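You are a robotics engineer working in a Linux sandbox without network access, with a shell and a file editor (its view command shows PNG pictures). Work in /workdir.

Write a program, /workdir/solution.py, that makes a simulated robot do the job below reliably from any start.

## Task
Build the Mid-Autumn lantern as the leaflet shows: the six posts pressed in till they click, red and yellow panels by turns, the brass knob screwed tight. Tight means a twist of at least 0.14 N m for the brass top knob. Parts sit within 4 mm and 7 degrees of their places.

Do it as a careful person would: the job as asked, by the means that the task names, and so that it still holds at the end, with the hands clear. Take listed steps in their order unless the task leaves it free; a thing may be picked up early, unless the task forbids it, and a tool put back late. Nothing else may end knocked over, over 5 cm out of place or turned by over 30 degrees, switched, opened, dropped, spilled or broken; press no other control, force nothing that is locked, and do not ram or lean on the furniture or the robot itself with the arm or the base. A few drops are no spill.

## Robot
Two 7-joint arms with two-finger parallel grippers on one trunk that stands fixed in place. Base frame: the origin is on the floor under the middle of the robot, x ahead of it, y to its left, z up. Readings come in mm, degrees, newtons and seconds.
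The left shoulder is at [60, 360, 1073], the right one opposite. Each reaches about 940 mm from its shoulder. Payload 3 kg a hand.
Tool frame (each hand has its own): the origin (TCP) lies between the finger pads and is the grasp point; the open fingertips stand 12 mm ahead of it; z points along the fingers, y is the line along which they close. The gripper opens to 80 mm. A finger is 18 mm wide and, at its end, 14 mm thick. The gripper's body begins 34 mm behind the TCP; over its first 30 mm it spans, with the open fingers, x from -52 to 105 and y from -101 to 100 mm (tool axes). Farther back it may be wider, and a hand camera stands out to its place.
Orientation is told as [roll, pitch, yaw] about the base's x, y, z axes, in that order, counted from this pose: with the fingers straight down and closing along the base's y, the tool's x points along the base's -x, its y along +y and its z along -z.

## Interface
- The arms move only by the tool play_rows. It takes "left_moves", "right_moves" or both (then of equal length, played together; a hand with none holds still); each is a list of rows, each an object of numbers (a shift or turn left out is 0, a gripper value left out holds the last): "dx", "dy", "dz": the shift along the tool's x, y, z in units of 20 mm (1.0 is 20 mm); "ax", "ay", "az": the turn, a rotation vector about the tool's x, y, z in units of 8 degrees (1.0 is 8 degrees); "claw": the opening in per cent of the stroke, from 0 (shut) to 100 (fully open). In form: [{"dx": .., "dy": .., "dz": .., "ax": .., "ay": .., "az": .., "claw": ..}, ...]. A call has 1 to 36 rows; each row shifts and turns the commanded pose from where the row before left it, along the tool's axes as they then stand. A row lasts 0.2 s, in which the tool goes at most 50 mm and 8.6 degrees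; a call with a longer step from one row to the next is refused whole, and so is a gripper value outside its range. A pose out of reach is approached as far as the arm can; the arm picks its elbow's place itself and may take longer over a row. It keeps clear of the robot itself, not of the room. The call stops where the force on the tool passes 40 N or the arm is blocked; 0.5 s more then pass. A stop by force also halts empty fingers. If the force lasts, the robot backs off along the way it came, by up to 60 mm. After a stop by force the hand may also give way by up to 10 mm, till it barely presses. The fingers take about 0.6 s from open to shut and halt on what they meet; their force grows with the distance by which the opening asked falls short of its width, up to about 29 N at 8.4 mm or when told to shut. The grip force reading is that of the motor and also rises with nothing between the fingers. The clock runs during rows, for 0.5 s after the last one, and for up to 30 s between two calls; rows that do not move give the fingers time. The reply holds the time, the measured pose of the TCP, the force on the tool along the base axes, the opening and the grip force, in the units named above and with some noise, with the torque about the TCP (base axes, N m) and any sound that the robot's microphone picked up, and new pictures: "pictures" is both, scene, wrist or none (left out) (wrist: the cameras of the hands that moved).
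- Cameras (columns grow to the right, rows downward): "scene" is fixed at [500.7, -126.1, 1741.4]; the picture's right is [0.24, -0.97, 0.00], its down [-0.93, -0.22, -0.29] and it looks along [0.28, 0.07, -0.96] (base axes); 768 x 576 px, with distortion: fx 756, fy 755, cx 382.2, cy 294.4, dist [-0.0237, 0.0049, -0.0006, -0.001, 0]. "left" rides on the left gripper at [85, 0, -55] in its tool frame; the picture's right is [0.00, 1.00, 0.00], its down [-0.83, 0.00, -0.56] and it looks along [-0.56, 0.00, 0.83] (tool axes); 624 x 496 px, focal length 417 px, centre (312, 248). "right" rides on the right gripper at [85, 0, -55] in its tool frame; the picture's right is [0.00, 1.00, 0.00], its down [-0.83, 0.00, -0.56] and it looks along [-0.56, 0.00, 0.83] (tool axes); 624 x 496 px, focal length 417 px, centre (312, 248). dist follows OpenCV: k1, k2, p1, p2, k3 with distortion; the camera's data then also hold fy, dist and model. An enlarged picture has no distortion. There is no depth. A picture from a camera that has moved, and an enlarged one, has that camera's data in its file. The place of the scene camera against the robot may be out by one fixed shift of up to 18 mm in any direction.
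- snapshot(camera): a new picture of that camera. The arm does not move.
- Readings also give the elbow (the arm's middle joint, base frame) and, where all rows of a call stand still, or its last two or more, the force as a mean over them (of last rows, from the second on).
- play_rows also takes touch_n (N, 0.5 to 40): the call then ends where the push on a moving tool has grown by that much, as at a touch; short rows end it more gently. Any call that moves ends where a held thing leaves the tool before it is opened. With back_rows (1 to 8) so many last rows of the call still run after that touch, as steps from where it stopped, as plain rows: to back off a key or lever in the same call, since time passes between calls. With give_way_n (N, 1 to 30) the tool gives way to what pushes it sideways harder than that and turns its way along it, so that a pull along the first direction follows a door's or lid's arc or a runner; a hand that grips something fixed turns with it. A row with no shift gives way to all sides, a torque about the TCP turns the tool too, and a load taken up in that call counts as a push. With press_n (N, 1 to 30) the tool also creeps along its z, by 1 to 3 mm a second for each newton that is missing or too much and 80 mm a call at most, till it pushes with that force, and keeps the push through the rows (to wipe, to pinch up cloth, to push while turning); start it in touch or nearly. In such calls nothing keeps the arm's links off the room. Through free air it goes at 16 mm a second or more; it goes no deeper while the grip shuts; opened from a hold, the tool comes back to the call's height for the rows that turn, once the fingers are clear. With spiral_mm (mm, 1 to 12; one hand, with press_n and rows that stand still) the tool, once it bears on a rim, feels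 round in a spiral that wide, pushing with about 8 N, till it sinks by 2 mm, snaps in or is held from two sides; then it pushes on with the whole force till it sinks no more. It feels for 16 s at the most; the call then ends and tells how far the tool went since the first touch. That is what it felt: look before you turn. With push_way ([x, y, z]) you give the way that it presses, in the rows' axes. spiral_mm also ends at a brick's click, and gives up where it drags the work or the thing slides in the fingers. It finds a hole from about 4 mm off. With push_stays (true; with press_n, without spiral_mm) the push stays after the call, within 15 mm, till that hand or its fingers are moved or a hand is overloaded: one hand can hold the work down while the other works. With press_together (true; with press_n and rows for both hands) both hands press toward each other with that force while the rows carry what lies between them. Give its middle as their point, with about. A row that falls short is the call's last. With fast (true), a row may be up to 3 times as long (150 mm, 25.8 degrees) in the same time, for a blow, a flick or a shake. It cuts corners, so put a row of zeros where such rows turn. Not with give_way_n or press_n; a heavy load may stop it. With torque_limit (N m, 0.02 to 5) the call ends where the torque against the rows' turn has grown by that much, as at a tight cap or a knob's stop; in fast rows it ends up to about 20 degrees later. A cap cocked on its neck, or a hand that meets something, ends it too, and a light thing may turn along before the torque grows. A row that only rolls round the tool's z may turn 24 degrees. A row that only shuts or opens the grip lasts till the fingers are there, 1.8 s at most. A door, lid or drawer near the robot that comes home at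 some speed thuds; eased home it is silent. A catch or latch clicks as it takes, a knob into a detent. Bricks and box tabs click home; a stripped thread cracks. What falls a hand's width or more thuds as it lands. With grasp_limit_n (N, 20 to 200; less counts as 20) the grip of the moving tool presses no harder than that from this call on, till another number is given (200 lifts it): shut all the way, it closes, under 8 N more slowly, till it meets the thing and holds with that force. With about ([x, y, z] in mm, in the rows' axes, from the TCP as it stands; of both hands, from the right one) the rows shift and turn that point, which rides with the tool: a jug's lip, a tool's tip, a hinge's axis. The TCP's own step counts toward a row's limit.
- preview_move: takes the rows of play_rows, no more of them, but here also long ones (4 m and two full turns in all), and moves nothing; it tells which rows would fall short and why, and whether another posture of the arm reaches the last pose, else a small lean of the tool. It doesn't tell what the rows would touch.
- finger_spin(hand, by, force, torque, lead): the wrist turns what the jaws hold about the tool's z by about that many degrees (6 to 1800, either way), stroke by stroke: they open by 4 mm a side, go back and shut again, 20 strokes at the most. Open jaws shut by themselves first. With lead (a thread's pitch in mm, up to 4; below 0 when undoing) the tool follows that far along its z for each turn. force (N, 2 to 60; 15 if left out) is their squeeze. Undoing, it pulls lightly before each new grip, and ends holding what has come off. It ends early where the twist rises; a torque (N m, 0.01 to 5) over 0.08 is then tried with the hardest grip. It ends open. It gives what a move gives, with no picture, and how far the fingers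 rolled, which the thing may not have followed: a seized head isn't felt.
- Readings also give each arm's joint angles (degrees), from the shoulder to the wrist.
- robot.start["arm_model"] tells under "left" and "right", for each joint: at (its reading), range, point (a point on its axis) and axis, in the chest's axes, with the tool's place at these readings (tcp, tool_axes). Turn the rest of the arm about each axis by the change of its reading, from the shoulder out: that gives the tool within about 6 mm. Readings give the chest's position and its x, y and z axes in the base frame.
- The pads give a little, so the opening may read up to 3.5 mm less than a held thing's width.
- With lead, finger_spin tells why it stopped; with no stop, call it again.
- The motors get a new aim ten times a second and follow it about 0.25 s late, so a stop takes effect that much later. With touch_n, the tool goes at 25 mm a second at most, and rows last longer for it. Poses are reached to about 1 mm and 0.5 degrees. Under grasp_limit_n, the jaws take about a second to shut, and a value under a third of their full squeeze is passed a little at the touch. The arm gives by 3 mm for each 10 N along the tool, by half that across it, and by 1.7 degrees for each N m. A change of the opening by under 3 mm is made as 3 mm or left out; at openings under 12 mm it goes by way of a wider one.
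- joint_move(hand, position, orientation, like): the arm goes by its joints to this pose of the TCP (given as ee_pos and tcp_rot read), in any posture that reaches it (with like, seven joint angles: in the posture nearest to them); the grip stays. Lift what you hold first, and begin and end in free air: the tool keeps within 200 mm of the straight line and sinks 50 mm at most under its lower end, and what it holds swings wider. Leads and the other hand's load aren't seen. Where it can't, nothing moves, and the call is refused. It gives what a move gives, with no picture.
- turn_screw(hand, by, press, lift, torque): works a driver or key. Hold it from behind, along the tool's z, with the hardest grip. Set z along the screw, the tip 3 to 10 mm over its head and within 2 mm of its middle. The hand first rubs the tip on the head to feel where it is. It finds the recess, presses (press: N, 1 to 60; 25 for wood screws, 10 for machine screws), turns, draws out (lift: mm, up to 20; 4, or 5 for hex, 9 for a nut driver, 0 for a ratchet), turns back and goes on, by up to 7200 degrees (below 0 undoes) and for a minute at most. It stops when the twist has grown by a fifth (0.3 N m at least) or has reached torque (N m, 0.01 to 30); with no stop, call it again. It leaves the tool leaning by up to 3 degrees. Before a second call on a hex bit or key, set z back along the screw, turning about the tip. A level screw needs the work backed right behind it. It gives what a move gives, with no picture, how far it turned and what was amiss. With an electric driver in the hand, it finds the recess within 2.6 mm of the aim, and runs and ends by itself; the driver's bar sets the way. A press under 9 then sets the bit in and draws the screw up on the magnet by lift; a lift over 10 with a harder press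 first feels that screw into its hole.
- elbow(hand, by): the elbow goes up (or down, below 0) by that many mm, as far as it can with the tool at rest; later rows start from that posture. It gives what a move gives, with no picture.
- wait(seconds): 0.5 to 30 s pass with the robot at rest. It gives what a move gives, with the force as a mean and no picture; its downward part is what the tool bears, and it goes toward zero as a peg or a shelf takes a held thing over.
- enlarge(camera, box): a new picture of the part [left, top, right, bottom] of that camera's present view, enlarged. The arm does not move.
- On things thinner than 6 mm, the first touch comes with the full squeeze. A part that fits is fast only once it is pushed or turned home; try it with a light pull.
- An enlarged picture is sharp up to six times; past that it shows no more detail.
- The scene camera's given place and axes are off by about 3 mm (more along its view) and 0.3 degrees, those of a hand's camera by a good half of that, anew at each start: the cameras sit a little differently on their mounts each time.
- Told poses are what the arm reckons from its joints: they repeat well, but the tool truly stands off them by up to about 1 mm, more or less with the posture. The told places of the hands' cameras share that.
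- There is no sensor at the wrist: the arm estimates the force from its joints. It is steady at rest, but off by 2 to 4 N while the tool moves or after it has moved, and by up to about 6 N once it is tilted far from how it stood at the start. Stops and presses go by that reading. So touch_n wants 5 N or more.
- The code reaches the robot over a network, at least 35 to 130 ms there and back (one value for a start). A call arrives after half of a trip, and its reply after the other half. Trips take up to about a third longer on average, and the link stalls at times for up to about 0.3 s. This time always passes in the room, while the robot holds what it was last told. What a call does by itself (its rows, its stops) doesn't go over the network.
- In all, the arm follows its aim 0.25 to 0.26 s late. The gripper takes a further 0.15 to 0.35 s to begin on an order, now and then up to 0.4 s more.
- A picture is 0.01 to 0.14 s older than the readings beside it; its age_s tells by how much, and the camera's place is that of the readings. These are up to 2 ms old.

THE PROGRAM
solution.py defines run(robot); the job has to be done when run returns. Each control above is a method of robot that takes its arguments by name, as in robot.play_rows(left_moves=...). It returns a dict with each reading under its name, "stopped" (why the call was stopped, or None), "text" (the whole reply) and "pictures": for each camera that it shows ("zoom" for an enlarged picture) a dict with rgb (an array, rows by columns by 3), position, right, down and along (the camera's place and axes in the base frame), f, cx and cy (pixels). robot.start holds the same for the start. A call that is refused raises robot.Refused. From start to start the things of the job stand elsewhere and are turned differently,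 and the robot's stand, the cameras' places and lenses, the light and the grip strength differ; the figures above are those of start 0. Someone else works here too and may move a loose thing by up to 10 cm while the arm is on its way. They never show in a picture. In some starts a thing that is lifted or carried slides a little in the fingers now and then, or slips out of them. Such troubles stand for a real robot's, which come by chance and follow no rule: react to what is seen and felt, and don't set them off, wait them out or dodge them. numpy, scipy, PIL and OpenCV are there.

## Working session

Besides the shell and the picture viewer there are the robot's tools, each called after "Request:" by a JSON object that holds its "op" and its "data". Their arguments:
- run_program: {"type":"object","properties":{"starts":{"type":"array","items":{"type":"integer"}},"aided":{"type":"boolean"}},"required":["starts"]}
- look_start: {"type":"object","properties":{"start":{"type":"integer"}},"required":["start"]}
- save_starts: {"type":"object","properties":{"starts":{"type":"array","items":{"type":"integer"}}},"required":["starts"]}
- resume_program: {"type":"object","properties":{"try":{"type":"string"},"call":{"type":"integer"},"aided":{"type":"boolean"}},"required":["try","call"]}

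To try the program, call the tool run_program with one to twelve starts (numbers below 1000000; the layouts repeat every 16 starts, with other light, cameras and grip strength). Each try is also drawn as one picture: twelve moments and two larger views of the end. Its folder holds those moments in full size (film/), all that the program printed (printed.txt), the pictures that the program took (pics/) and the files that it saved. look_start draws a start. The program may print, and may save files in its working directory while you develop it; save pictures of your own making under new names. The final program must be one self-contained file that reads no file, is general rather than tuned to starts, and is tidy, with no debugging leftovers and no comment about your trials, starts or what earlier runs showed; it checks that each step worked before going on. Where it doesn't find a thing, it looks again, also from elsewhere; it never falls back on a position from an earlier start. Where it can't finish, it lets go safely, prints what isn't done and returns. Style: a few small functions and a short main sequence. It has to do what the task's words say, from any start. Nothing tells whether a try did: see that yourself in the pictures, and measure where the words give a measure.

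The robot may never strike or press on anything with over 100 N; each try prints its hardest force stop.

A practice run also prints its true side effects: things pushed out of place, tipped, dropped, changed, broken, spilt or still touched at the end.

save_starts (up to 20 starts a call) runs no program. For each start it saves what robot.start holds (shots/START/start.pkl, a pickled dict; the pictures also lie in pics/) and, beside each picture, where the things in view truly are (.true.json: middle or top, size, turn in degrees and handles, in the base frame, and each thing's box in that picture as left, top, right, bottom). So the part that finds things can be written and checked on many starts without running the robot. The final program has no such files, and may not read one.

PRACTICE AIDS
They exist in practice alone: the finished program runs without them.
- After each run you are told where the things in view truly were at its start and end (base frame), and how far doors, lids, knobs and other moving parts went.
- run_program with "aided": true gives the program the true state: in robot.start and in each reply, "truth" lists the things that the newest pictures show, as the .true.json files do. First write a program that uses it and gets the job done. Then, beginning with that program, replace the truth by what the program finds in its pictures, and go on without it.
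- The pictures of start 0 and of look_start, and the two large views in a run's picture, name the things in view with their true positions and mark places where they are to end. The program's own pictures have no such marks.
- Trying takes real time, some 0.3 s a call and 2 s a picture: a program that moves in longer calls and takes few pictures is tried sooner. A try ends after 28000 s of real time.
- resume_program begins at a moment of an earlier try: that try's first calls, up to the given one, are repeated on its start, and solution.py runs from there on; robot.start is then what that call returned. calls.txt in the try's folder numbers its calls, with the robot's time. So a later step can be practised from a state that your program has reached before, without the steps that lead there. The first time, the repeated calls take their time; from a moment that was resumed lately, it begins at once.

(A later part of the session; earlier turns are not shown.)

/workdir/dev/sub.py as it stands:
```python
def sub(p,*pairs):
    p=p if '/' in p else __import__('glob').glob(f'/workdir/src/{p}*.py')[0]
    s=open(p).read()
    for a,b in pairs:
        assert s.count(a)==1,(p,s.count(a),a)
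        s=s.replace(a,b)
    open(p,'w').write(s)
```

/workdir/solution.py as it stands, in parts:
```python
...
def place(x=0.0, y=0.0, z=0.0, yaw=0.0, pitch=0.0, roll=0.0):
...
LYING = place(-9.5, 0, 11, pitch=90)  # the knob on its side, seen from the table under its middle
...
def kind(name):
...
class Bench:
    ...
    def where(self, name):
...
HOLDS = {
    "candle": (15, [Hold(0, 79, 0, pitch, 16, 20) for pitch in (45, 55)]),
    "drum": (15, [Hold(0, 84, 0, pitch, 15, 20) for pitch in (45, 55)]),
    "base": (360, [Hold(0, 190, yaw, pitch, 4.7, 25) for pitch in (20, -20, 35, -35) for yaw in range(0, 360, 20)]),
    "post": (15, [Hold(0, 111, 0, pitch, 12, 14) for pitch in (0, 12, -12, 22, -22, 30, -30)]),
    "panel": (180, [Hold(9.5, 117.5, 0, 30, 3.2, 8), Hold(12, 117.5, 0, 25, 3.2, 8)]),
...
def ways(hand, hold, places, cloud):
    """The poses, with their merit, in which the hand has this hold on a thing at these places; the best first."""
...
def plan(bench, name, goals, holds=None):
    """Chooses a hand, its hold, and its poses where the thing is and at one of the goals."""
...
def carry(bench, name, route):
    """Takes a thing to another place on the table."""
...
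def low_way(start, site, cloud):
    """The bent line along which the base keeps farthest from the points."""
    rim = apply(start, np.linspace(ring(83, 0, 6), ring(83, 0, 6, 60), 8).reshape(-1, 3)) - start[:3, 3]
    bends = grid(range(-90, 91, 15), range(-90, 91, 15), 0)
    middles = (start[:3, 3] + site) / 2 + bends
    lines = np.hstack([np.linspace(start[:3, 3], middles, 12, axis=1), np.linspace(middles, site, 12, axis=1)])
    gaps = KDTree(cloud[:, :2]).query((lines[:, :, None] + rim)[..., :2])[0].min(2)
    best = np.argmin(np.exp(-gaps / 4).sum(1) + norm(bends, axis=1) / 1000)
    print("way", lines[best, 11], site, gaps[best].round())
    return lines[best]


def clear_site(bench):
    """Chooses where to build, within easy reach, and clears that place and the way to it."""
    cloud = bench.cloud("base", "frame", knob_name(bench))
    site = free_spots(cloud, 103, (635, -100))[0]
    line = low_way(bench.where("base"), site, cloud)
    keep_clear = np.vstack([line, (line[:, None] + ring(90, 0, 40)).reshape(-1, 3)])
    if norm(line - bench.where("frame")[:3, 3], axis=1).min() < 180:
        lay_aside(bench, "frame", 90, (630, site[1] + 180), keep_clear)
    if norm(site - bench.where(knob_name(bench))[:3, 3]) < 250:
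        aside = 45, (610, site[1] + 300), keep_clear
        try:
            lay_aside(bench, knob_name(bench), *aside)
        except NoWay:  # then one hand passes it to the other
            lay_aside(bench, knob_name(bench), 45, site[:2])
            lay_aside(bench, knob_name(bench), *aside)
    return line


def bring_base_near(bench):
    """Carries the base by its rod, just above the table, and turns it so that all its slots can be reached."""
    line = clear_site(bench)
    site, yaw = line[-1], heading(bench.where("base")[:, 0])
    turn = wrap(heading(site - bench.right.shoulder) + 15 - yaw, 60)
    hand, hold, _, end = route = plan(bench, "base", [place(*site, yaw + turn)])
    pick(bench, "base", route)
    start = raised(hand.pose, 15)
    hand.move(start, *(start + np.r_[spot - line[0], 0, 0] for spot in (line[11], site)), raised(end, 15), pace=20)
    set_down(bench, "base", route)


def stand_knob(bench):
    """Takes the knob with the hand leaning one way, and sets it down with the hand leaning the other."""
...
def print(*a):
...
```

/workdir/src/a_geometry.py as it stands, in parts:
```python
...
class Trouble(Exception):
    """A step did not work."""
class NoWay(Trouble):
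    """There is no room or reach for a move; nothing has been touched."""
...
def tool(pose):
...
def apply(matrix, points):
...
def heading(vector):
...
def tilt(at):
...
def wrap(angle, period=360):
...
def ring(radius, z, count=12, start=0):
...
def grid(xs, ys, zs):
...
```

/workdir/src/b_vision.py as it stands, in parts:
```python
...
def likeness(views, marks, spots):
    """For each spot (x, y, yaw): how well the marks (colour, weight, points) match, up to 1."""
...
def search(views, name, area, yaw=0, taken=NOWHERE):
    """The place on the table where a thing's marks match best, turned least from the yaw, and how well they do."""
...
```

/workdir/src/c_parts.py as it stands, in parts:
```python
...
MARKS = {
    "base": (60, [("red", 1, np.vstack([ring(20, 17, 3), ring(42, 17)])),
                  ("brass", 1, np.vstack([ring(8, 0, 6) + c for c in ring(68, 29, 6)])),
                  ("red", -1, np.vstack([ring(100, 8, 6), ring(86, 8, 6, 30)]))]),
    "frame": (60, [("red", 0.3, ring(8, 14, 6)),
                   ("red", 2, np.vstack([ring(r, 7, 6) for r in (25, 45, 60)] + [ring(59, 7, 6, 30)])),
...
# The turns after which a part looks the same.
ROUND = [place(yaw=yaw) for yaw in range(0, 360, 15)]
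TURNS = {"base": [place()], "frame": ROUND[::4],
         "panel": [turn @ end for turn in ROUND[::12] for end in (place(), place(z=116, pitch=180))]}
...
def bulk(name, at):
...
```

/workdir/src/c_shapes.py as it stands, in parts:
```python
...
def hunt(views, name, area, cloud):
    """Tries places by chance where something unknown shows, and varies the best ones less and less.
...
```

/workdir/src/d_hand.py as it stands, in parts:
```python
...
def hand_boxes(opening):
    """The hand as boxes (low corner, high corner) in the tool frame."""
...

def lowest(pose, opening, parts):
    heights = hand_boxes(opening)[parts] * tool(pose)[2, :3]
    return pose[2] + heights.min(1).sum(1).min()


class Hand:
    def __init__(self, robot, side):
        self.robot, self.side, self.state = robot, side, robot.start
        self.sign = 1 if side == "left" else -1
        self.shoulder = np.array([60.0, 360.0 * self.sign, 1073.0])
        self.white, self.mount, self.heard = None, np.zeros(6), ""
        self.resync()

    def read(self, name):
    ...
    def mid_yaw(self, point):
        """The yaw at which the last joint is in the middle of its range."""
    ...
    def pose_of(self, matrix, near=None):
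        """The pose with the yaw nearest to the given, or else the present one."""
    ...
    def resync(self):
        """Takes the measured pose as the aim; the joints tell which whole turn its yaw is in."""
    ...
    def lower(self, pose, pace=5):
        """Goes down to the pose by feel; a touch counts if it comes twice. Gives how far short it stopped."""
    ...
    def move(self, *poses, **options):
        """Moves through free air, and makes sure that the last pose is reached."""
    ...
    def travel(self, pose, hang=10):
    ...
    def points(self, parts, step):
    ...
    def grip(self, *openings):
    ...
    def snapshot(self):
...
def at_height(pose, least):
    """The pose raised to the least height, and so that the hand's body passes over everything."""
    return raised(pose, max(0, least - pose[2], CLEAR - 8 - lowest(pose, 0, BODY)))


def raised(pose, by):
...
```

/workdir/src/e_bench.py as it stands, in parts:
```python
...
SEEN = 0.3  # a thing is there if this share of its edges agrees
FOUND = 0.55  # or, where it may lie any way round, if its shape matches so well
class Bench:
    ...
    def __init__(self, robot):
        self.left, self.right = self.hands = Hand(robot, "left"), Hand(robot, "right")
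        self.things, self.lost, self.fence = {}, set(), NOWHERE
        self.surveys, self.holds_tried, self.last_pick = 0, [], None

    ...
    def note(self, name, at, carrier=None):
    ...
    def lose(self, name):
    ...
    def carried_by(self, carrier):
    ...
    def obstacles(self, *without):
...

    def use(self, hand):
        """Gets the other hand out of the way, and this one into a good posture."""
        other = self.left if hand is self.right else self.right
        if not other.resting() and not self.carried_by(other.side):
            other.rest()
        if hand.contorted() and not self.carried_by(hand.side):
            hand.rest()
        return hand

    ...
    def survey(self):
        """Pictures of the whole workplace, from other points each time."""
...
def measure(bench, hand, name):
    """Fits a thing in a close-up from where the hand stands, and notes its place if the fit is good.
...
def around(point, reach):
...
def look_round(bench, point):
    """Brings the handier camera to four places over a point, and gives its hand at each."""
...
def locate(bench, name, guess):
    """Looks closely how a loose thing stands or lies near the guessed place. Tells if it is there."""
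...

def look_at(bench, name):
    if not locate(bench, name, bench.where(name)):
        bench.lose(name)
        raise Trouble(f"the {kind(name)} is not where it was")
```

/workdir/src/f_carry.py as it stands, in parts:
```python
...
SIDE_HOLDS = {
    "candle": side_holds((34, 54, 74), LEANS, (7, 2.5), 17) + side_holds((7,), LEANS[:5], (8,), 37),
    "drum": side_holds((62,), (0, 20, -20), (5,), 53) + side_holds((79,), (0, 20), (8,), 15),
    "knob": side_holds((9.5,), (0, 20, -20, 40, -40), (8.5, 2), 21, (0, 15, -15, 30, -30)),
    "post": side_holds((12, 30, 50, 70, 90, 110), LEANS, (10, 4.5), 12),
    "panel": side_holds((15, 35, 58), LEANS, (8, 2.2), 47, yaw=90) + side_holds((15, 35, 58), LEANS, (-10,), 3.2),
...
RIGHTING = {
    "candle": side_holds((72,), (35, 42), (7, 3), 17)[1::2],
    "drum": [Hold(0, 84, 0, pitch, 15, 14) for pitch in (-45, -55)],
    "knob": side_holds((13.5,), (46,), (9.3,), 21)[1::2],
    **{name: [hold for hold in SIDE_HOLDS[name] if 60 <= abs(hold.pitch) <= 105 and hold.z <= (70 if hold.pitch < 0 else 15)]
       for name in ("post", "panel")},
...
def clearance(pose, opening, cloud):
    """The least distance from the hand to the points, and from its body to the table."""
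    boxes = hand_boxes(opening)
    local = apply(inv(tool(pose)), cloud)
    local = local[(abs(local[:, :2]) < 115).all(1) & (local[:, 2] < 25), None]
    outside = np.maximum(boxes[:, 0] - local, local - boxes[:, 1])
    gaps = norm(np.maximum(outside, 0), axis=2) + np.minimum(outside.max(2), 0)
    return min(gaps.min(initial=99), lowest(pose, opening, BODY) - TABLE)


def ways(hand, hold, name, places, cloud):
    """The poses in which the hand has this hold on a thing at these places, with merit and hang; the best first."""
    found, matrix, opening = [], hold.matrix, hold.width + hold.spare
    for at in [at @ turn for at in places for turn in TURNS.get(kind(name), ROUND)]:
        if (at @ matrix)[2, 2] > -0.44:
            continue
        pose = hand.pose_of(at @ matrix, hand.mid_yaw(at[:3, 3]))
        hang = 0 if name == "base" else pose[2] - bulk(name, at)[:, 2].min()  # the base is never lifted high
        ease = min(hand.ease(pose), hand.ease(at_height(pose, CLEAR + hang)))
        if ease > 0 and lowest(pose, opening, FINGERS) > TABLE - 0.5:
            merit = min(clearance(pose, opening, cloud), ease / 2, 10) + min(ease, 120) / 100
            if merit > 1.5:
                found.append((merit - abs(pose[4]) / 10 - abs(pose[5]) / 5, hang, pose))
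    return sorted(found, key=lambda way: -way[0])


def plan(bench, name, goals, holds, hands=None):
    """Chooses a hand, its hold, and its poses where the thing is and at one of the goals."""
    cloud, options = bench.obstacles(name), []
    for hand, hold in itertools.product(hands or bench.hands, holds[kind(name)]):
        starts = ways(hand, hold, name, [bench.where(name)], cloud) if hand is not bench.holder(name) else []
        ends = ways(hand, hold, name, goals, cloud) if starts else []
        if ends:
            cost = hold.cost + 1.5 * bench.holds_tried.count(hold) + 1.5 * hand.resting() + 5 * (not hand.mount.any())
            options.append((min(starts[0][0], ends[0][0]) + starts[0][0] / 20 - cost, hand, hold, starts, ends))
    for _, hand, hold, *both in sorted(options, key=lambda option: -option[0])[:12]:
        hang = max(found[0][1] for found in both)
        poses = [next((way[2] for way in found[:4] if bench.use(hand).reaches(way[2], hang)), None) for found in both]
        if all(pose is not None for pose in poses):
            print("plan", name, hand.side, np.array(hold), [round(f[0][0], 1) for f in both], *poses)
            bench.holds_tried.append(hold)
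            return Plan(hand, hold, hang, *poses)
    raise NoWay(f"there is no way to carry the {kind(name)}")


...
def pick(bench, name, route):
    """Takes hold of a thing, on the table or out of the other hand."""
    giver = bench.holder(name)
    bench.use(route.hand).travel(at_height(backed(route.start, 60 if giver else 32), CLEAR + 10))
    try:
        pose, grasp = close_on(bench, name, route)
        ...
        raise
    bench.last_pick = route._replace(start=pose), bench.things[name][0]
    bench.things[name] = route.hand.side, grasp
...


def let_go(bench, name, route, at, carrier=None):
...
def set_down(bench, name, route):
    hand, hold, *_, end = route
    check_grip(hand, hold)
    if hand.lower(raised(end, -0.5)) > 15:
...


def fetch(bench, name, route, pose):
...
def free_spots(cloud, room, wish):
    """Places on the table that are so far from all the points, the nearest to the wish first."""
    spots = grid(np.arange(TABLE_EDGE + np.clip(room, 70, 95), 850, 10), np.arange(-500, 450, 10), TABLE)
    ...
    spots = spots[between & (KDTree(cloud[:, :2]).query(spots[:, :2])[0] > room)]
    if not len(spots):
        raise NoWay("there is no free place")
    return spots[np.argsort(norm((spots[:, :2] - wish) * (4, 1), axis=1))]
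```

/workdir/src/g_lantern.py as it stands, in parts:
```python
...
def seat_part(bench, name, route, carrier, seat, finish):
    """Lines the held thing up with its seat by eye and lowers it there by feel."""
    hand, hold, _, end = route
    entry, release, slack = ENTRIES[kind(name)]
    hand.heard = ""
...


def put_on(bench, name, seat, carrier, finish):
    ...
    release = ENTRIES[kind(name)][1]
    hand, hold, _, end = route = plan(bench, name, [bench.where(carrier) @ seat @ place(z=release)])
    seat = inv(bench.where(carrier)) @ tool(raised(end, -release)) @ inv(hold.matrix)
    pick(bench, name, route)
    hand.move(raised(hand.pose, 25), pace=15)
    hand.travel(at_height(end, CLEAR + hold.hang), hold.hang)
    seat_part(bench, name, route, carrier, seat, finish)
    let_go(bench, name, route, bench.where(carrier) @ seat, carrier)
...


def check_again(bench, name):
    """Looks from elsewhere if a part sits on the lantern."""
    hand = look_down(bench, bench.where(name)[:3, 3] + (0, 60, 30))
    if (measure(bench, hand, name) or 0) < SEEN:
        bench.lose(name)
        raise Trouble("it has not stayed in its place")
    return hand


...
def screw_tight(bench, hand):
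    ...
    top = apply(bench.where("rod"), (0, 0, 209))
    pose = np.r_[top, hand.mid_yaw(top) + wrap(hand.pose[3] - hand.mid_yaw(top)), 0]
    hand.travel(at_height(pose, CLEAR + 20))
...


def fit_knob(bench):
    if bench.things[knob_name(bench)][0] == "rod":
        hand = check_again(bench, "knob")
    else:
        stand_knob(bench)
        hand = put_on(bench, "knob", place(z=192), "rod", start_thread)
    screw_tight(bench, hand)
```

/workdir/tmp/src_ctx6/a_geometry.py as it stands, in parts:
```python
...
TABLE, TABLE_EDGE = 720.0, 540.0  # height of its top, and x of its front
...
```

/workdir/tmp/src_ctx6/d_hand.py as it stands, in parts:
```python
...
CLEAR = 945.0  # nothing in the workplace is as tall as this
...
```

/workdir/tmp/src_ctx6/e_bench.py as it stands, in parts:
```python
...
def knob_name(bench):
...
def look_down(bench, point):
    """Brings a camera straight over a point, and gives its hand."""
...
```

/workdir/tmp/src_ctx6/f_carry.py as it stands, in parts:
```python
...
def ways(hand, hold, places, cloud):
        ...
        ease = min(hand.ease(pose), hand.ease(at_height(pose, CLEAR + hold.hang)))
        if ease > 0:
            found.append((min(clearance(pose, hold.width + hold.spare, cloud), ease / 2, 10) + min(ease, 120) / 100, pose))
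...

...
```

```bash
cd /workdir && for d in runs/036_*; do echo $d $(grep -c . $d/full.txt); grep -n -i "knob\b.*\[\|again\|Could not" $d/full.txt | grep -v "measured\|picked\|plan" | awk '!/again/ || $NF>20' | cut -c1-130 | head -8; done
```

```text
runs/036_start68 243
36:lying knob [620.1 -66.9] -70.1 [0.8996839506758584, 1.0]
190:lying knob [608.1 302.5] -125.39999999999999 [0.8918551701224513, 1.0]
191:lying knob [608.1 303.7] -122.3 [0.9027777777777778, 1.0]
194:lying knob [610.  289.4] -121.70000000000002 [0.8892847850090928, 1.0]
195:lying knob [610. 290.] -121.9 [0.9027777777777778, 1.0]
198:lying knob [610.6 292.5] 88.1 [0.9027777777777778, 1.0]
199:lying knob [610.  293.7] 90.7 [0.9027777777777778, 1.0]
202:lying knob [610.  289.3] 88.3 [0.9015221065945096, 1.0]
runs/036_start69 258
36:lying knob [651.9 -19.3] -20.299999999999997 [0.8958333333333334, 1.0]
137:Could not slide in panel 1: it does not go into its place. call 356
206:Could not put on the frame: the fingers met something on the way down. call 532
208:   again frame 0.51 1.0 [641.9  212.39] 35
210:   again post rack 0.62 0.63 [ 784.4 -211.3] 26
233:lying knob [610.  301.3] -124.7 [0.8940399990178195, 1.0]
236:knob [609.4  297.59] -0.5 [1.0, 0.8888888888888888]
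runs/036_start70 245
52:lying knob [ 616.9 -195.6] 164.9 [0.8958333333333334, 1.0]
55:Could not bring the base within reach: the left arm did not get there: stopped in row 4 (left hand): the held thing left the to
61:   again lying knob 0.47 1.0 [ 644.4  -198.43] 28
63:lying knob [ 648.8  -195.33] 141.5 [0.8958333333333334, 1.0]
217:lying knob [611.2 200.6] -119.4 [0.8841099906816475, 1.0]
220:knob [610.9  200.12] -0.5 [1.0, 0.8888888888888888]
runs/036_start71 61
15:Could not put on the candle: the left arm did not get there: stopped in row 6 (left hand): the held thing left the tool; the co
23:   again candle 0.4 0.65 [724.4   71.34] 178
24:Could not put on the candle: the candle cannot be found. call 47
32:   again candle 0.4 0.62 [653.1  338.24] 164
33:Could not put on the candle: the candle cannot be found. call 61
41:   again candle 0.4 0.64 [567.5  338.84] 153
42:Could not put on the candle: the candle cannot be found. call 76
50:   again candle 0.4 0.62 [567.5  342.64] 157
runs/036_start72 226
36:lying knob [686.1 -72.5] 33.1 [0.8808154517577754, 1.0]
194:lying knob [604.4 378.1] 34.8 [0.7847222222222222, 0.8166666666666668]
195:Could not screw the knob tight: the knob is not where it was. call 508
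196:   again base 0.59 0.53 [605.    -4.57] 31
200:lying knob [605.6 376.9] 35.300000000000004 [0.7847222222222222, 0.8166666666666668]
201:Could not screw the knob tight: the knob is not where it was. call 527
202:   again base 0.59 0.54 [616.2  -33.97] 38
206:lying knob [605.  377.5] 31.299999999999994 [0.7847222222222222, 0.8166666666666668]
runs/036_start73 227
36:lying knob [696.9 -48. ] 10.1 [0.8958333333333334, 1.0]
202:lying knob [608.1 272.5] -124.10000000000002 [0.8798571940925387, 1.0]
205:knob [607.8  271.42] -0.5 [1.0, 0.8888888888888888]
runs/036_start74 218
36:lying knob [691.9 -79.2] -16.3 [0.8958333333333334, 1.0]
190:lying knob [608.1 221.9] -121.30000000000001 [0.8901836888657676, 1.0]
193:knob [608.4  222.62] -0.5 [1.0, 0.8888888888888888]
runs/036_start75 61
15:Could not put on the candle: the left arm did not get there: stopped in row 5 (left hand): the held thing left the tool; the co
23:   again candle 0.42 0.64 [595.   101.56] 79
24:Could not put on the candle: the candle cannot be found. call 47
32:   again candle 0.42 0.63 [591.8  102.86] 81
33:Could not put on the candle: the candle cannot be found. call 61
41:   again candle 0.42 0.64 [593.8  103.46] 79
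42:Could not put on the candle: the candle cannot be found. call 75
50:   again candle 0.42 0.64 [594.4  102.86] 79
runs/036_start76 222
36:lying knob [697.6 -92.6] -24.599999999999998 [0.8958333333333334, 1.0]
37:lying knob [699.4 -93.2] -16.7 [0.8990641838560501, 1.0]
40:lying knob [638.8 -41.2] 117.5 [0.8958333333333334, 1.0]
194:lying knob [609.4 310.7] 89.4 [0.8997114963001676, 1.0]
197:knob [607.6  309.59] -0.5 [1.0, 0.8888888888888888]
runs/036_start77 127
36:lying knob [672.5 -32.6] -3.5 [0.891755452638285, 1.0]
41:Could not bring the base within reach: the left arm did not get there: stopped in row 4 (left hand): the held thing left the to
42:   again base 0.61 0.93 [810.8 -35.1] 47
68:Could not press in post 2: the right arm did not get there: stopped in row 4 (right hand): the held thing left the tool; the co
81:Could not press in post 3: the post is not where it should be. call 217
90:Could not press in post 3: the post is not where it should be. call 237
99:Could not press in post 3: the post is not where it should be. call 257
108:Could not press in post 3: the fingers met something on the way down. call 282
runs/036_start78 234
40:lying knob [ 627.5 -224.4] -61.30000000000002 [0.8928901321358151, 1.0]
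43:Could not bring the base within reach: it is not between the fingers. call 107
49:   again lying knob 0.5 1.0 [ 640.6 -160. ] 66
51:lying knob [ 638.1 -155. ] -65.29999999999998 [0.8945224053329892, 1.0]
205:lying knob [610.   38.2] -113.4 [0.8975799845324622, 1.0]
206:lying knob [610.6  37.6] -121.30000000000001 [0.8912534229606212, 1.0]
209:lying knob [610.  129.4] -117.10000000000002 [0.9027777777777778, 1.0]
212:knob [611.   125.22] -0.5 [1.0, 0.8888888888888888]
runs/036_start79 241
41:lying knob [637.4 -35.7] 104.5 [0.8992296028882265, 1.0]
158:Could not slide in panel 5: the right arm did not get there: stopped in row 19 (right hand): the held thing left the tool; the
162:   again post rack 0.62 0.66 [ 711.3 -298.1] 140
182:Could not put on the frame: the left arm did not get there: stopped in row 4 (left hand): the held thing left the tool; the co
185:   again post rack 0.64 0.65 [ 705.7 -292.5] 145
209:lying knob [610.  288.7] 93.5 [0.9027777777777778, 1.0]
212:knob [607.8  286.92] -0.5 [1.0, 0.8888888888888888]
```

```bash
cd /workdir && cat > src/f_room.py <<'E'


# ---------------------------------------------------------------- making room, and righting what has fallen

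def able(bench, hands, name, at, holds):
    """Those of the hands that could hold a thing at this place."""
    cloud = bench.obstacles(name)
    return [hand for hand in hands if any(ways(hand, hold, name, [at], cloud) for hold in holds[kind(name)])]


def shift(bench, name, spots, hands):
    """Takes a loose thing to one of the spots, and stands it there; or lays it so that one of the hands can right it."""
    goals = [place(*spot) for spot in spots]
    if tilt(bench.where(name)) < 30 or kind(name) not in LYING:
        goals = [goal @ turn for goal in goals for turn in ROUND[:4 if name == "frame" else 1]]
        with suppress(NoWay):
            return carry(bench, name, plan(bench, name, goals * (kind(name) not in SLENDER), HOLDS))
    with suppress(NoWay):
        if name == "knob":  # the hand cannot lean far enough; let go at a slant, it tips onto its foot
            goals = [place(*spot + (0, 0, 3), yaw, 16) for spot in spots for yaw in range(0, 360, 30)]
        return carry(bench, name, plan(bench, name, goals * (kind(name) not in SLENDER), RIGHTING))
    goals = [place(*spot, yaw) @ LYING[kind(name)] for spot in spots for yaw in range(0, 360, 30)]
    carry(bench, name, plan(bench, name, [at for at in goals if able(bench, hands, name, at, RIGHTING)], SIDE_HOLDS))
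E
python - <<'E'
import pickle
L=pickle.load(open('/workdir/tmp/layouts.pkl','rb'))
import numpy as np
for s,(t,f) in L.items():
    print(s,{k.split()[0]+k[-2:]:(*v[1][:2,3].round().astype(int).tolist(),int(np.degrees(np.arctan2(v[1][1,0],v[1][0,0])))) for k,v in t.items() if v[0] is None})
E
grep -n "LYING =" -A1 runs/036_start68/solution.py
```

```text
0 {'basese': (824, -42, 25), 'frameme': (654, 76, 28), 'roofof': (808, 194, 0), 'drumum': (665, 265, 0), 'candlele': (673, 191, 0), 'postck': (758, -305, 1), 'panelck': (641, -190, 10), 'lyingob': (653, -29, 1)}
1 {'basese': (812, -41, 28), 'frameme': (631, 71, 31), 'roofof': (807, 194, 0), 'drumum': (606, 242, 0), 'candlele': (686, 281, 0), 'postck': (841, -303, 174), 'panelck': (690, -266, 6), 'lyingob': (603, -151, 8)}
2 {'basese': (811, -82, 29), 'frameme': (617, 101, 20), 'roofof': (806, 142, 0), 'drumum': (751, 320, 0), 'candlele': (679, 250, 0), 'postck': (859, -328, 175), 'panelck': (641, -269, 158), 'lyingob': (686, -32, -154)}
3 {'basese': (816, -44, 33), 'frameme': (639, 89, 40), 'roofof': (806, 196, 0), 'drumum': (674, 387, 0), 'candlele': (595, 240, 0), 'postck': (839, -291, 165), 'panelck': (694, -306, 160), 'lyingob': (647, -45, 68)}
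4 {'basese': (814, -22, 27), 'frameme': (626, 49, 4), 'roofof': (804, 197, 0), 'drumum': (657, 225, 0), 'candlele': (784, 386, 0), 'postck': (841, -302, 169), 'panelck': (643, -229, 161), 'lyingob': (619, -62, -62)}
5 {'basese': (799, 34, 33), 'frameme': (632, 139, 31), 'roofof': (806, 243, 0), 'drumum': (744, 369, 0), 'candlele': (632, 407, 0), 'postck': (801, -234, 29), 'panelck': (629, -233, 0), 'lyingob': (648, -22, -15)}
6 {'basese': (816, -138, 27), 'frameme': (649, -42, 29), 'roofof': (809, 97, 0), 'drumum': (613, 218, 0), 'candlele': (619, 84, 0), 'postck': (790, -368, 0), 'panelck': (654, -360, 162), 'lyingob': (619, -196, 175)}
7 {'basese': (821, -95, 35), 'frameme': (628, 45, 32), 'roofof': (806, 144, 0), 'drumum': (714, 281, 0), 'candlele': (584, 183, 0), 'postck': (841, -329, 0), 'panelck': (691, -388, 17), 'lyingob': (613, -97, -41)}
8 {'basese': (816, -22, 34), 'frameme': (608, 51, 33), 'roofof': (788, 189, 0), 'drumum': (738, 340, 0), 'candlele': (616, 226, 0), 'postck': (776, -316, 7), 'panelck': (671, -222, 4), 'lyingob': (679, -76, 26)}
9 {'basese': (819, -22, 30), 'frameme': (654, 72, 32), 'roofof': (801, 196, 0), 'drumum': (641, 406, 0), 'candlele': (693, 317, 0), 'postck': (802, -316, 21), 'panelck': (648, -266, 172), 'lyingob': (695, -48, 4)}
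10 {'basese': (822, -39, 29), 'frameme': (642, 36, 35), 'roofof': (804, 194, 0), 'drumum': (711, 381, 0), 'candlele': (624, 166, 0), 'postck': (825, -279, 1), 'panelck': (677, -309, 17), 'lyingob': (692, -80, -13)}
11 {'basese': (812, -72, 29), 'frameme': (647, 18, 32), 'roofof': (800, 142, 0), 'drumum': (662, 283, 0), 'candlele': (661, 144, 0), 'postck': (796, -351, 6), 'panelck': (662, -342, 169), 'lyingob': (635, -102, 34)}
12 {'basese': (794, 21, 30), 'frameme': (624, 138, 24), 'roofof': (808, 244, 0), 'drumum': (631, 359, 0), 'candlele': (784, 404, 0), 'postck': (762, -257, 9), 'panelck': (599, -216, -2), 'lyingob': (698, -92, -19)}
13 {'basese': (818, -31, 32), 'frameme': (639, 106, 22), 'roofof': (802, 193, 0), 'drumum': (718, 336, 0), 'candlele': (667, 239, 0), 'postck': (771, -268, 0), 'panelck': (659, -209, 2), 'lyingob': (673, -36, 1)}
14 {'basese': (800, -136, 42), 'frameme': (616, -52, 24), 'roofof': (796, 110, 0), 'drumum': (717, 254, 0), 'candlele': (600, 125, 0), 'postck': (831, -382, -1), 'panelck': (679, -408, 24), 'lyingob': (626, -225, -69)}
15 {'basese': (792, -46, 34), 'frameme': (612, 167, 14), 'roofof': (807, 195, 0), 'drumum': (702, 402, 0), 'candlele': (598, 333, 0), 'postck': (855, -284, 3), 'panelck': (662, -272, 168), 'lyingob': (634, -37, 109)}
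352:LYING = place(-9.5, 0, 11, pitch=90)  # the knob on its side, seen from the table under its middle
353-BULK["lying knob"] = apply(LYING, BULK["knob"])
```

```bash
cd /workdir && cat > src/f_room.py <<'E'


# ---------------------------------------------------------------- righting what has fallen, and making room

SLENDER = "post", "panel"  # these do not stand on the table, so one hand passes them to the other


def able(bench, hands, name, at, holds):
    """Those of the hands that could hold a thing at this place."""
    cloud = bench.obstacles(name)
    return [hand for hand in hands if any(ways(hand, hold, name, [at], cloud) for hold in holds[kind(name)])]


def landings(bench, name, spots, hands):
    """Goals and holds for leaving a thing on one of the spots: standing, or else lying ready for one of the hands."""
    upright = [place(*spot, yaw) for spot in spots for yaw in (0, 30)]
    grounds = np.array([place(*spot, yaw) for spot in spots for yaw in range(0, 360, 30)])
    if kind(name) not in SLENDER:
        yield upright, HOLDS
    if name in ("candle", "drum"):
        yield upright, RIGHTING
    if name == "knob":  # the hand cannot lean far enough; let go at a slant, it tips onto its foot
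        yield grounds @ place(z=3, pitch=16), RIGHTING
    if kind(name) in LYING:
        yield [at for at in grounds @ LYING[kind(name)] if able(bench, hands, name, at, RIGHTING)], SIDE_HOLDS


def shift(bench, name, spots, hands):
    """Takes a loose thing to one of the spots. Tells if there was a way."""
    for goals, holds in landings(bench, name, spots, hands):
        with suppress(NoWay):
            carry(bench, name, plan(bench, name, goals, holds))
            return True
    return False


def hold_out(bench, name, hands):
    """One of the hands picks up a fallen part and holds its top out to the other. Tells if there was a way."""
    for hand in hands:
        with suppress(NoWay):
            goals = place(640, -40 * hand.sign, 1000, -90 * hand.sign, 42) @ ROUND[:7:6]
            route = plan(bench, name, goals, RIGHTING, [hand])
            fetch(bench, name, route, route.end)
            return True
    return False


def make_ready(bench, name, goal):
    """Does one move that brings a loose part nearer to being carried upright to the goal. Tells if there was one."""
    hands, room = bench.hands, 45
    if kind(name) in SLENDER:
        hands, room = [bench.other(hand) for hand in able(bench, hands, name, goal, HOLDS)], 72
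        if hold_out(bench, name, hands):
            return True
    wish = 620, np.clip(bench.where(name)[1, 3], goal[1, 3] - 200, goal[1, 3] + 280)
    return shift(bench, name, free_spots(bench.obstacles(name), room, wish)[:12], hands)


def route_to(bench, name, goal):
    """Plans how to carry a part to the goal. One that has fallen or is out of reach is first made ready."""
    for moves in range(5):
        loose = bench.things[name][0] is None
        if loose and (moves or name == "knob" or name in bench.lost or tilt(bench.where(name)) > 5):
            look_at(bench, name)
        with suppress(NoWay):
            return plan(bench, name, [goal], HOLDS)
        if not (loose and make_ready(bench, name, goal)):
            break
    raise NoWay(f"there is no way to carry the {kind(name)}")


def low_way(start, site, cloud):
    """The bent line along which the base keeps farthest from the points."""
    rim = apply(start, np.linspace(ring(83, 0, 6), ring(83, 0, 6, 60), 8).reshape(-1, 3)) - start[:3, 3]
    bends = grid(range(-90, 91, 15), range(-90, 91, 15), 0)
    middles = (start[:3, 3] + site) / 2 + bends
    lines = np.hstack([np.linspace(start[:3, 3], middles, 12, axis=1), np.linspace(middles, site, 12, axis=1)])
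    gaps = KDTree(cloud[:, :2]).query((lines[:, :, None] + rim)[..., :2])[0].min(2)
    best = np.argmin(np.exp(-gaps / 4).sum(1) + norm(bends, axis=1) / 1000)
    print("way", lines[best, 11], site, gaps[best].round())
    return lines[best]


def put_aside(bench, name, room, wish, line):
    """Takes a thing out of the base's way; if no hand can do that, it goes to the middle first."""
    keep_clear = np.vstack([line, (line[:, None] + ring(90, 0, 40)).reshape(-1, 3)])
    spots = free_spots(np.vstack([bench.obstacles(name), keep_clear]), room, wish)[:4]
    for moves in range(2):
        if moves or name == "knob" or name in bench.lost:
            look_at(bench, name)
        if shift(bench, name, spots, bench.hands):
            return
        if KDTree(keep_clear).query(bulk(name, bench.where(name)))[0].min() > 25:
            return
        shift(bench, name, free_spots(bench.obstacles(name), room, line[-1, :2])[:4], bench.hands)
    raise NoWay(f"the {name} cannot be put aside")


def clear_site(bench):
    """Chooses where to build, within easy reach, and clears that place and the way to it."""
    cloud = bench.obstacles("base", "frame", "knob")
    site = free_spots(cloud, 103, (635, -100))[0]
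    line = low_way(bench.where("base"), site, cloud)
    if norm(line - bench.where("frame")[:3, 3], axis=1).min() < 180:
        put_aside(bench, "frame", 90, (630, site[1] + 180), line)
    if norm(site - bench.where("knob")[:3, 3]) < 250:
        put_aside(bench, "knob", 45, (610, site[1] + 300), line)
    return line


def bring_base_near(bench):
    """Carries the base by its rod, just above the table, and turns it so that all its slots can be reached."""
    line = clear_site(bench)
    site, yaw = line[-1], heading(bench.where("base")[:, 0])
    turn = wrap(heading(site - bench.right.shoulder) + 15 - yaw, 60)
    route = plan(bench, "base", [place(*site, yaw + turn)], HOLDS)
    pick(bench, "base", route)
    start = raised(route.hand.pose, 15)
    route.hand.move(start, *(start + np.r_[spot - line[0], 0, 0, 0] for spot in (line[11], site)), raised(route.end, 15), pace=20)
    set_down(bench, "base", route)
E
cat > tmp/ed.py <<'E'
exec(open('dev/sub.py').read())
sub('c_parts',('ROUND = [place(yaw=yaw) for yaw in range(0, 360, 15)]','ROUND = np.array([place(yaw=yaw) for yaw in range(0, 360, 15)])'))
sub('d_',('''def lowest(pose, opening, parts):
    heights = hand_boxes(opening)[parts] * tool(pose)[2, :3]
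    return pose[2] + heights.min(1).sum(1).min()''','''def lowest(at, opening, parts):
    """The height of the lowest point of these parts of the hand, for one place of the tool or many."""
    heights = hand_boxes(opening)[parts] * at[..., None, None, 2, :3]
    return at[..., 2, 3] + heights.min(-2).sum(-1).min(-1)'''),
 ('lowest(pose, 0, BODY)','lowest(tool(pose), 0, BODY)'),
 ('self.white, self.mount, self.heard = None, np.zeros(6), ""','self.white, self.mount, self.heard, self.last_pick = None, np.zeros(6), "", None'))
sub('e_',('self.surveys, self.holds_tried, self.last_pick = 0, [], None','self.surveys, self.holds_tried = 0, []'),
 ('''    def use(self, hand):
        """Gets the other hand out of the way, and this one into a good posture."""
        other = self.left if hand is self.right else self.right
''','''    def other(self, hand):
        return self.left if hand is self.right else self.right

    def use(self, hand):
        """Gets the other hand out of the way, and this one into a good posture."""
        other = self.other(hand)
'''),
 ('''def look_at(bench, name):
''','''def look_at(bench, name):
    if name in bench.lost:
        raise NoWay(f"the {kind(name)} cannot be found")
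'''))
sub('f_carry',('lowest(pose, opening, BODY)','lowest(tool(pose), opening, BODY)'),
 ('''    for at in [at @ turn for at in places for turn in TURNS.get(kind(name), ROUND)]:
        if (at @ matrix)[2, 2] > -0.44:
            continue
''','''    same = (np.reshape(wheres, (-1, 1, 4, 4)) @ TURNS.get(kind(name), ROUND)).reshape(-1, 4, 4)
    for at in same[((same @ matrix)[:, 2, 2] < -0.44) & (lowest(same @ matrix, opening, FINGERS) > TABLE - 0.5)]:
'''),('def ways(hand, hold, name, places, cloud):','def ways(hand, hold, name, wheres, cloud):'),
 ('if ease > 0 and lowest(pose, opening, FINGERS) > TABLE - 0.5:','if ease > 0:'),
 ('bench.last_pick =','route.hand.last_pick ='),
 ('''"""Places on the table that are so far from all the points, the nearest to the wish first."""''','''"""Places on the table that are so far from all the points and a little apart, the nearest to the wish first."""'''),
 ('''    if not len(spots):
        raise NoWay("there is no free place")
    return spots[np.argsort(norm((spots[:, :2] - wish) * (4, 1), axis=1))]''','''    chosen = []
    for spot in spots[np.argsort(norm((spots[:, :2] - wish) * (4, 1), axis=1))]:
        if all(norm(spot - other) > 25 + 2 * len(chosen) for other in chosen):
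            chosen.append(spot)
    if not chosen:
        raise NoWay("there is no free place")
    return chosen'''))
sub('g_',('''    hand, hold, _, end = route
    entry''','''    hand, hold, *_, end = route
    entry'''),
 ('''    hand, hold, _, end = route = plan(bench, name, [bench.where(carrier) @ seat @ place(z=release)])
''','''    hand, hold, hang, _, end = route = route_to(bench, name, bench.where(carrier) @ seat @ place(z=release))
'''),
 ('''    pick(bench, name, route)
    hand.move(raised(hand.pose, 25), pace=15)
    hand.travel(at_height(end, CLEAR + hold.hang), hold.hang)
''','''    fetch(bench, name, route, at_height(end, CLEAR + hang))
'''),
 ('''    hand = look_down(bench, bench.where(name)[:3, 3] + (0, 60, 30))
    if (measure(bench, hand, name) or 0) < SEEN:
        bench.lose(name)
        raise Trouble("it has not stayed in its place")
    return hand
''','''    for hand in look_round(bench, bench.where(name)[:3, 3]):
        if (measure(bench, hand, name) or 0) > SEEN + 0.1:
            return hand
    bench.lose(name)
    raise Trouble("it has not stayed in its place")
'''),
 ('wrap(hand.pose[3] - hand.mid_yaw(top)), 0]','wrap(hand.pose[3] - hand.mid_yaw(top)), 0, 0]'),
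 ('bench.things[knob_name(bench)][0]','bench.things["knob"][0]'),('        stand_knob(bench)\n',''))
E
python tmp/ed.py
cat > src/h_recover.py <<'E'


# ---------------------------------------------------------------- when something has gone wrong

def put_back(bench, hand):
    """Puts back what the hand still holds, or notes that it is lost."""
    hand.resync()
    for name in bench.carried_by(hand.side):
        route, carrier = hand.last_pick
        if hand.read("gripper_width") < 1.5:
            bench.lose(name)
        elif name == "base":
            set_down(bench, name, route._replace(end=np.r_[hand.pose[:2], route.start[2], hand.pose[3:]]))
        else:
            pose = route.start
            if carrier == bench.other(hand).side:
                spot = free_spots(bench.obstacles(name), 40, (610, route.end[1] + 200 * hand.sign))[0]
                pose, carrier = hand.pose_of(place(*spot, hand.mid_yaw(spot)) @ route.hold.matrix), None
            hand.travel(raised(pose, 45), route.hang + 20)
            hand.lower(pose)
            let_go(bench, name, route, tool(pose) @ inv(route.hold.matrix), carrier)


def lift_clear(bench, hand):
    if hand.pose[2] < CLEAR + 20:
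        hand.grip(min(hand.read("gripper_width") + 4, 80))
        hand.move(at_height(hand.pose, CLEAR + 20))


def note_moves(bench, views):
    """Notes the standing things that are no longer where they were."""
    for name in MARKS.keys() & bench.carried_by(None) - bench.lost - {"knob"}:
        last = bench.where(name)
        at, score = search(views, name, around(last[:3, 3], 170), heading(last[:, 0]), bench.cloud(name))
        still = likeness(views, MARKS[name][1], grid(*[range(-6, 7, 2)] * 3) + (*last[:2, 3], heading(last[:, 0]))).max()
        print("   again", name, round(still, 2), round(score, 2), at[:2, 3], round(norm((at - last)[:2, 3])))
        if tilt(last) < 5 and score > max(0.8, still + 0.12):
            bench.note(name, at)


def seek(bench, views, name):
    """Looks for a lost thing, farther and farther from where it was last."""
    last, cloud = np.r_[bulk(name, bench.where(name))[:, :2].mean(0), TABLE], bench.cloud()
    views = views + [hand.snapshot() for hand in look_round(bench, last)]
    for reach in (200, 300, 600):
        guess, score = hunt(views, name, around(last, reach), cloud)
        print("   hunted", name, round(score, 2), bulk(name, guess).mean(0), "tilt", round(tilt(guess)))
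        if score > FOUND - 0.15 and locate(bench, name, guess):
            return
        cloud = np.vstack([cloud, bulk(name, guess)])


def recover(bench):
    """Frees the hands, the empty one first, and looks again at the table."""
    for hand in sorted(bench.hands, key=lambda hand: bench.carried_by(hand.side)):
        put_back(bench, bench.use(hand) if bench.carried_by(hand.side) else hand)
        lift_clear(bench, hand)
    if bench.things:
        views = bench.survey()
        note_moves(bench, views)
        for name in sorted(bench.lost):
            seek(bench, views, name)
E
grep -n "the held thing left" runs/036_start79/log.txt | cut -c1-400; sed -n '/^398/,+3p' runs/036_start79/log.txt | cut -c1-200; grep -h -o "the held thing left[^\"]*" runs/036_start79/full.txt | head -1
```

```text
459:398 r play_rows 36 {} t694.6 [629.4, -228.0, 1062.7] [0.1, 0.0, 105.2] F[1.7, -1.6, 0.9] w0.0 g19.8 q[-42.8, 12.6, 59.3, 110.9, -12.1, 63.2, -83.8] stopped in row 19 (right hand): the held thing left the tool; the commanded pose is now the measured one thud [5.1s]
534:466 l play_rows 22 {} t826.2 [641.4, 175.3, 878.3] [-0.1, 0.0, 15.5] F[-0.8, 1.7, 0.8] w0.0 g20.1 q[0.4, 26.5, 17.8, 114.0, -11.8, 41.2, 40.9] stopped in row 4 (left hand): the held thing left the tool; the commanded pose is now the measured one  [1.5s]
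398 r play_rows 36 {} t694.6 [629.4, -228.0, 1062.7] [0.1, 0.0, 105.2] F[1.7, -1.6, 0.9] w0.0 g19.8 q[-42.8, 12.6, 59.3, 110.9, -12.1, 63.2, -83.8] stopped in row 19 (right hand): the held thing left 
399 r play_rows 18 {} t698.8 [600.1, -295.1, 1085.4] [0.1, 10.0, 0.1] F[1.6, -0.6, 1.0] w0.0 g19.9 q[-36.8, 6.5, 45.0, 108.7, -3.2, 76.6, 9.4]   [2.4s]
400 r play_rows 3 {} t700.6 [600.2, -295.1, 1085.4] [0.1, 10.0, 0.1] F[1.5, -0.6, 1.2] w80.0 g0.0 q[-36.8, 6.5, 45.0, 108.7, -3.2, 76.6, 9.3]   [0.9s]
401 r snapshot 0 {'camera': 'right'} ['stopped', 'taken', 'truth'] [0.5s]
the held thing left the tool; the commanded pose is now t call 398
```

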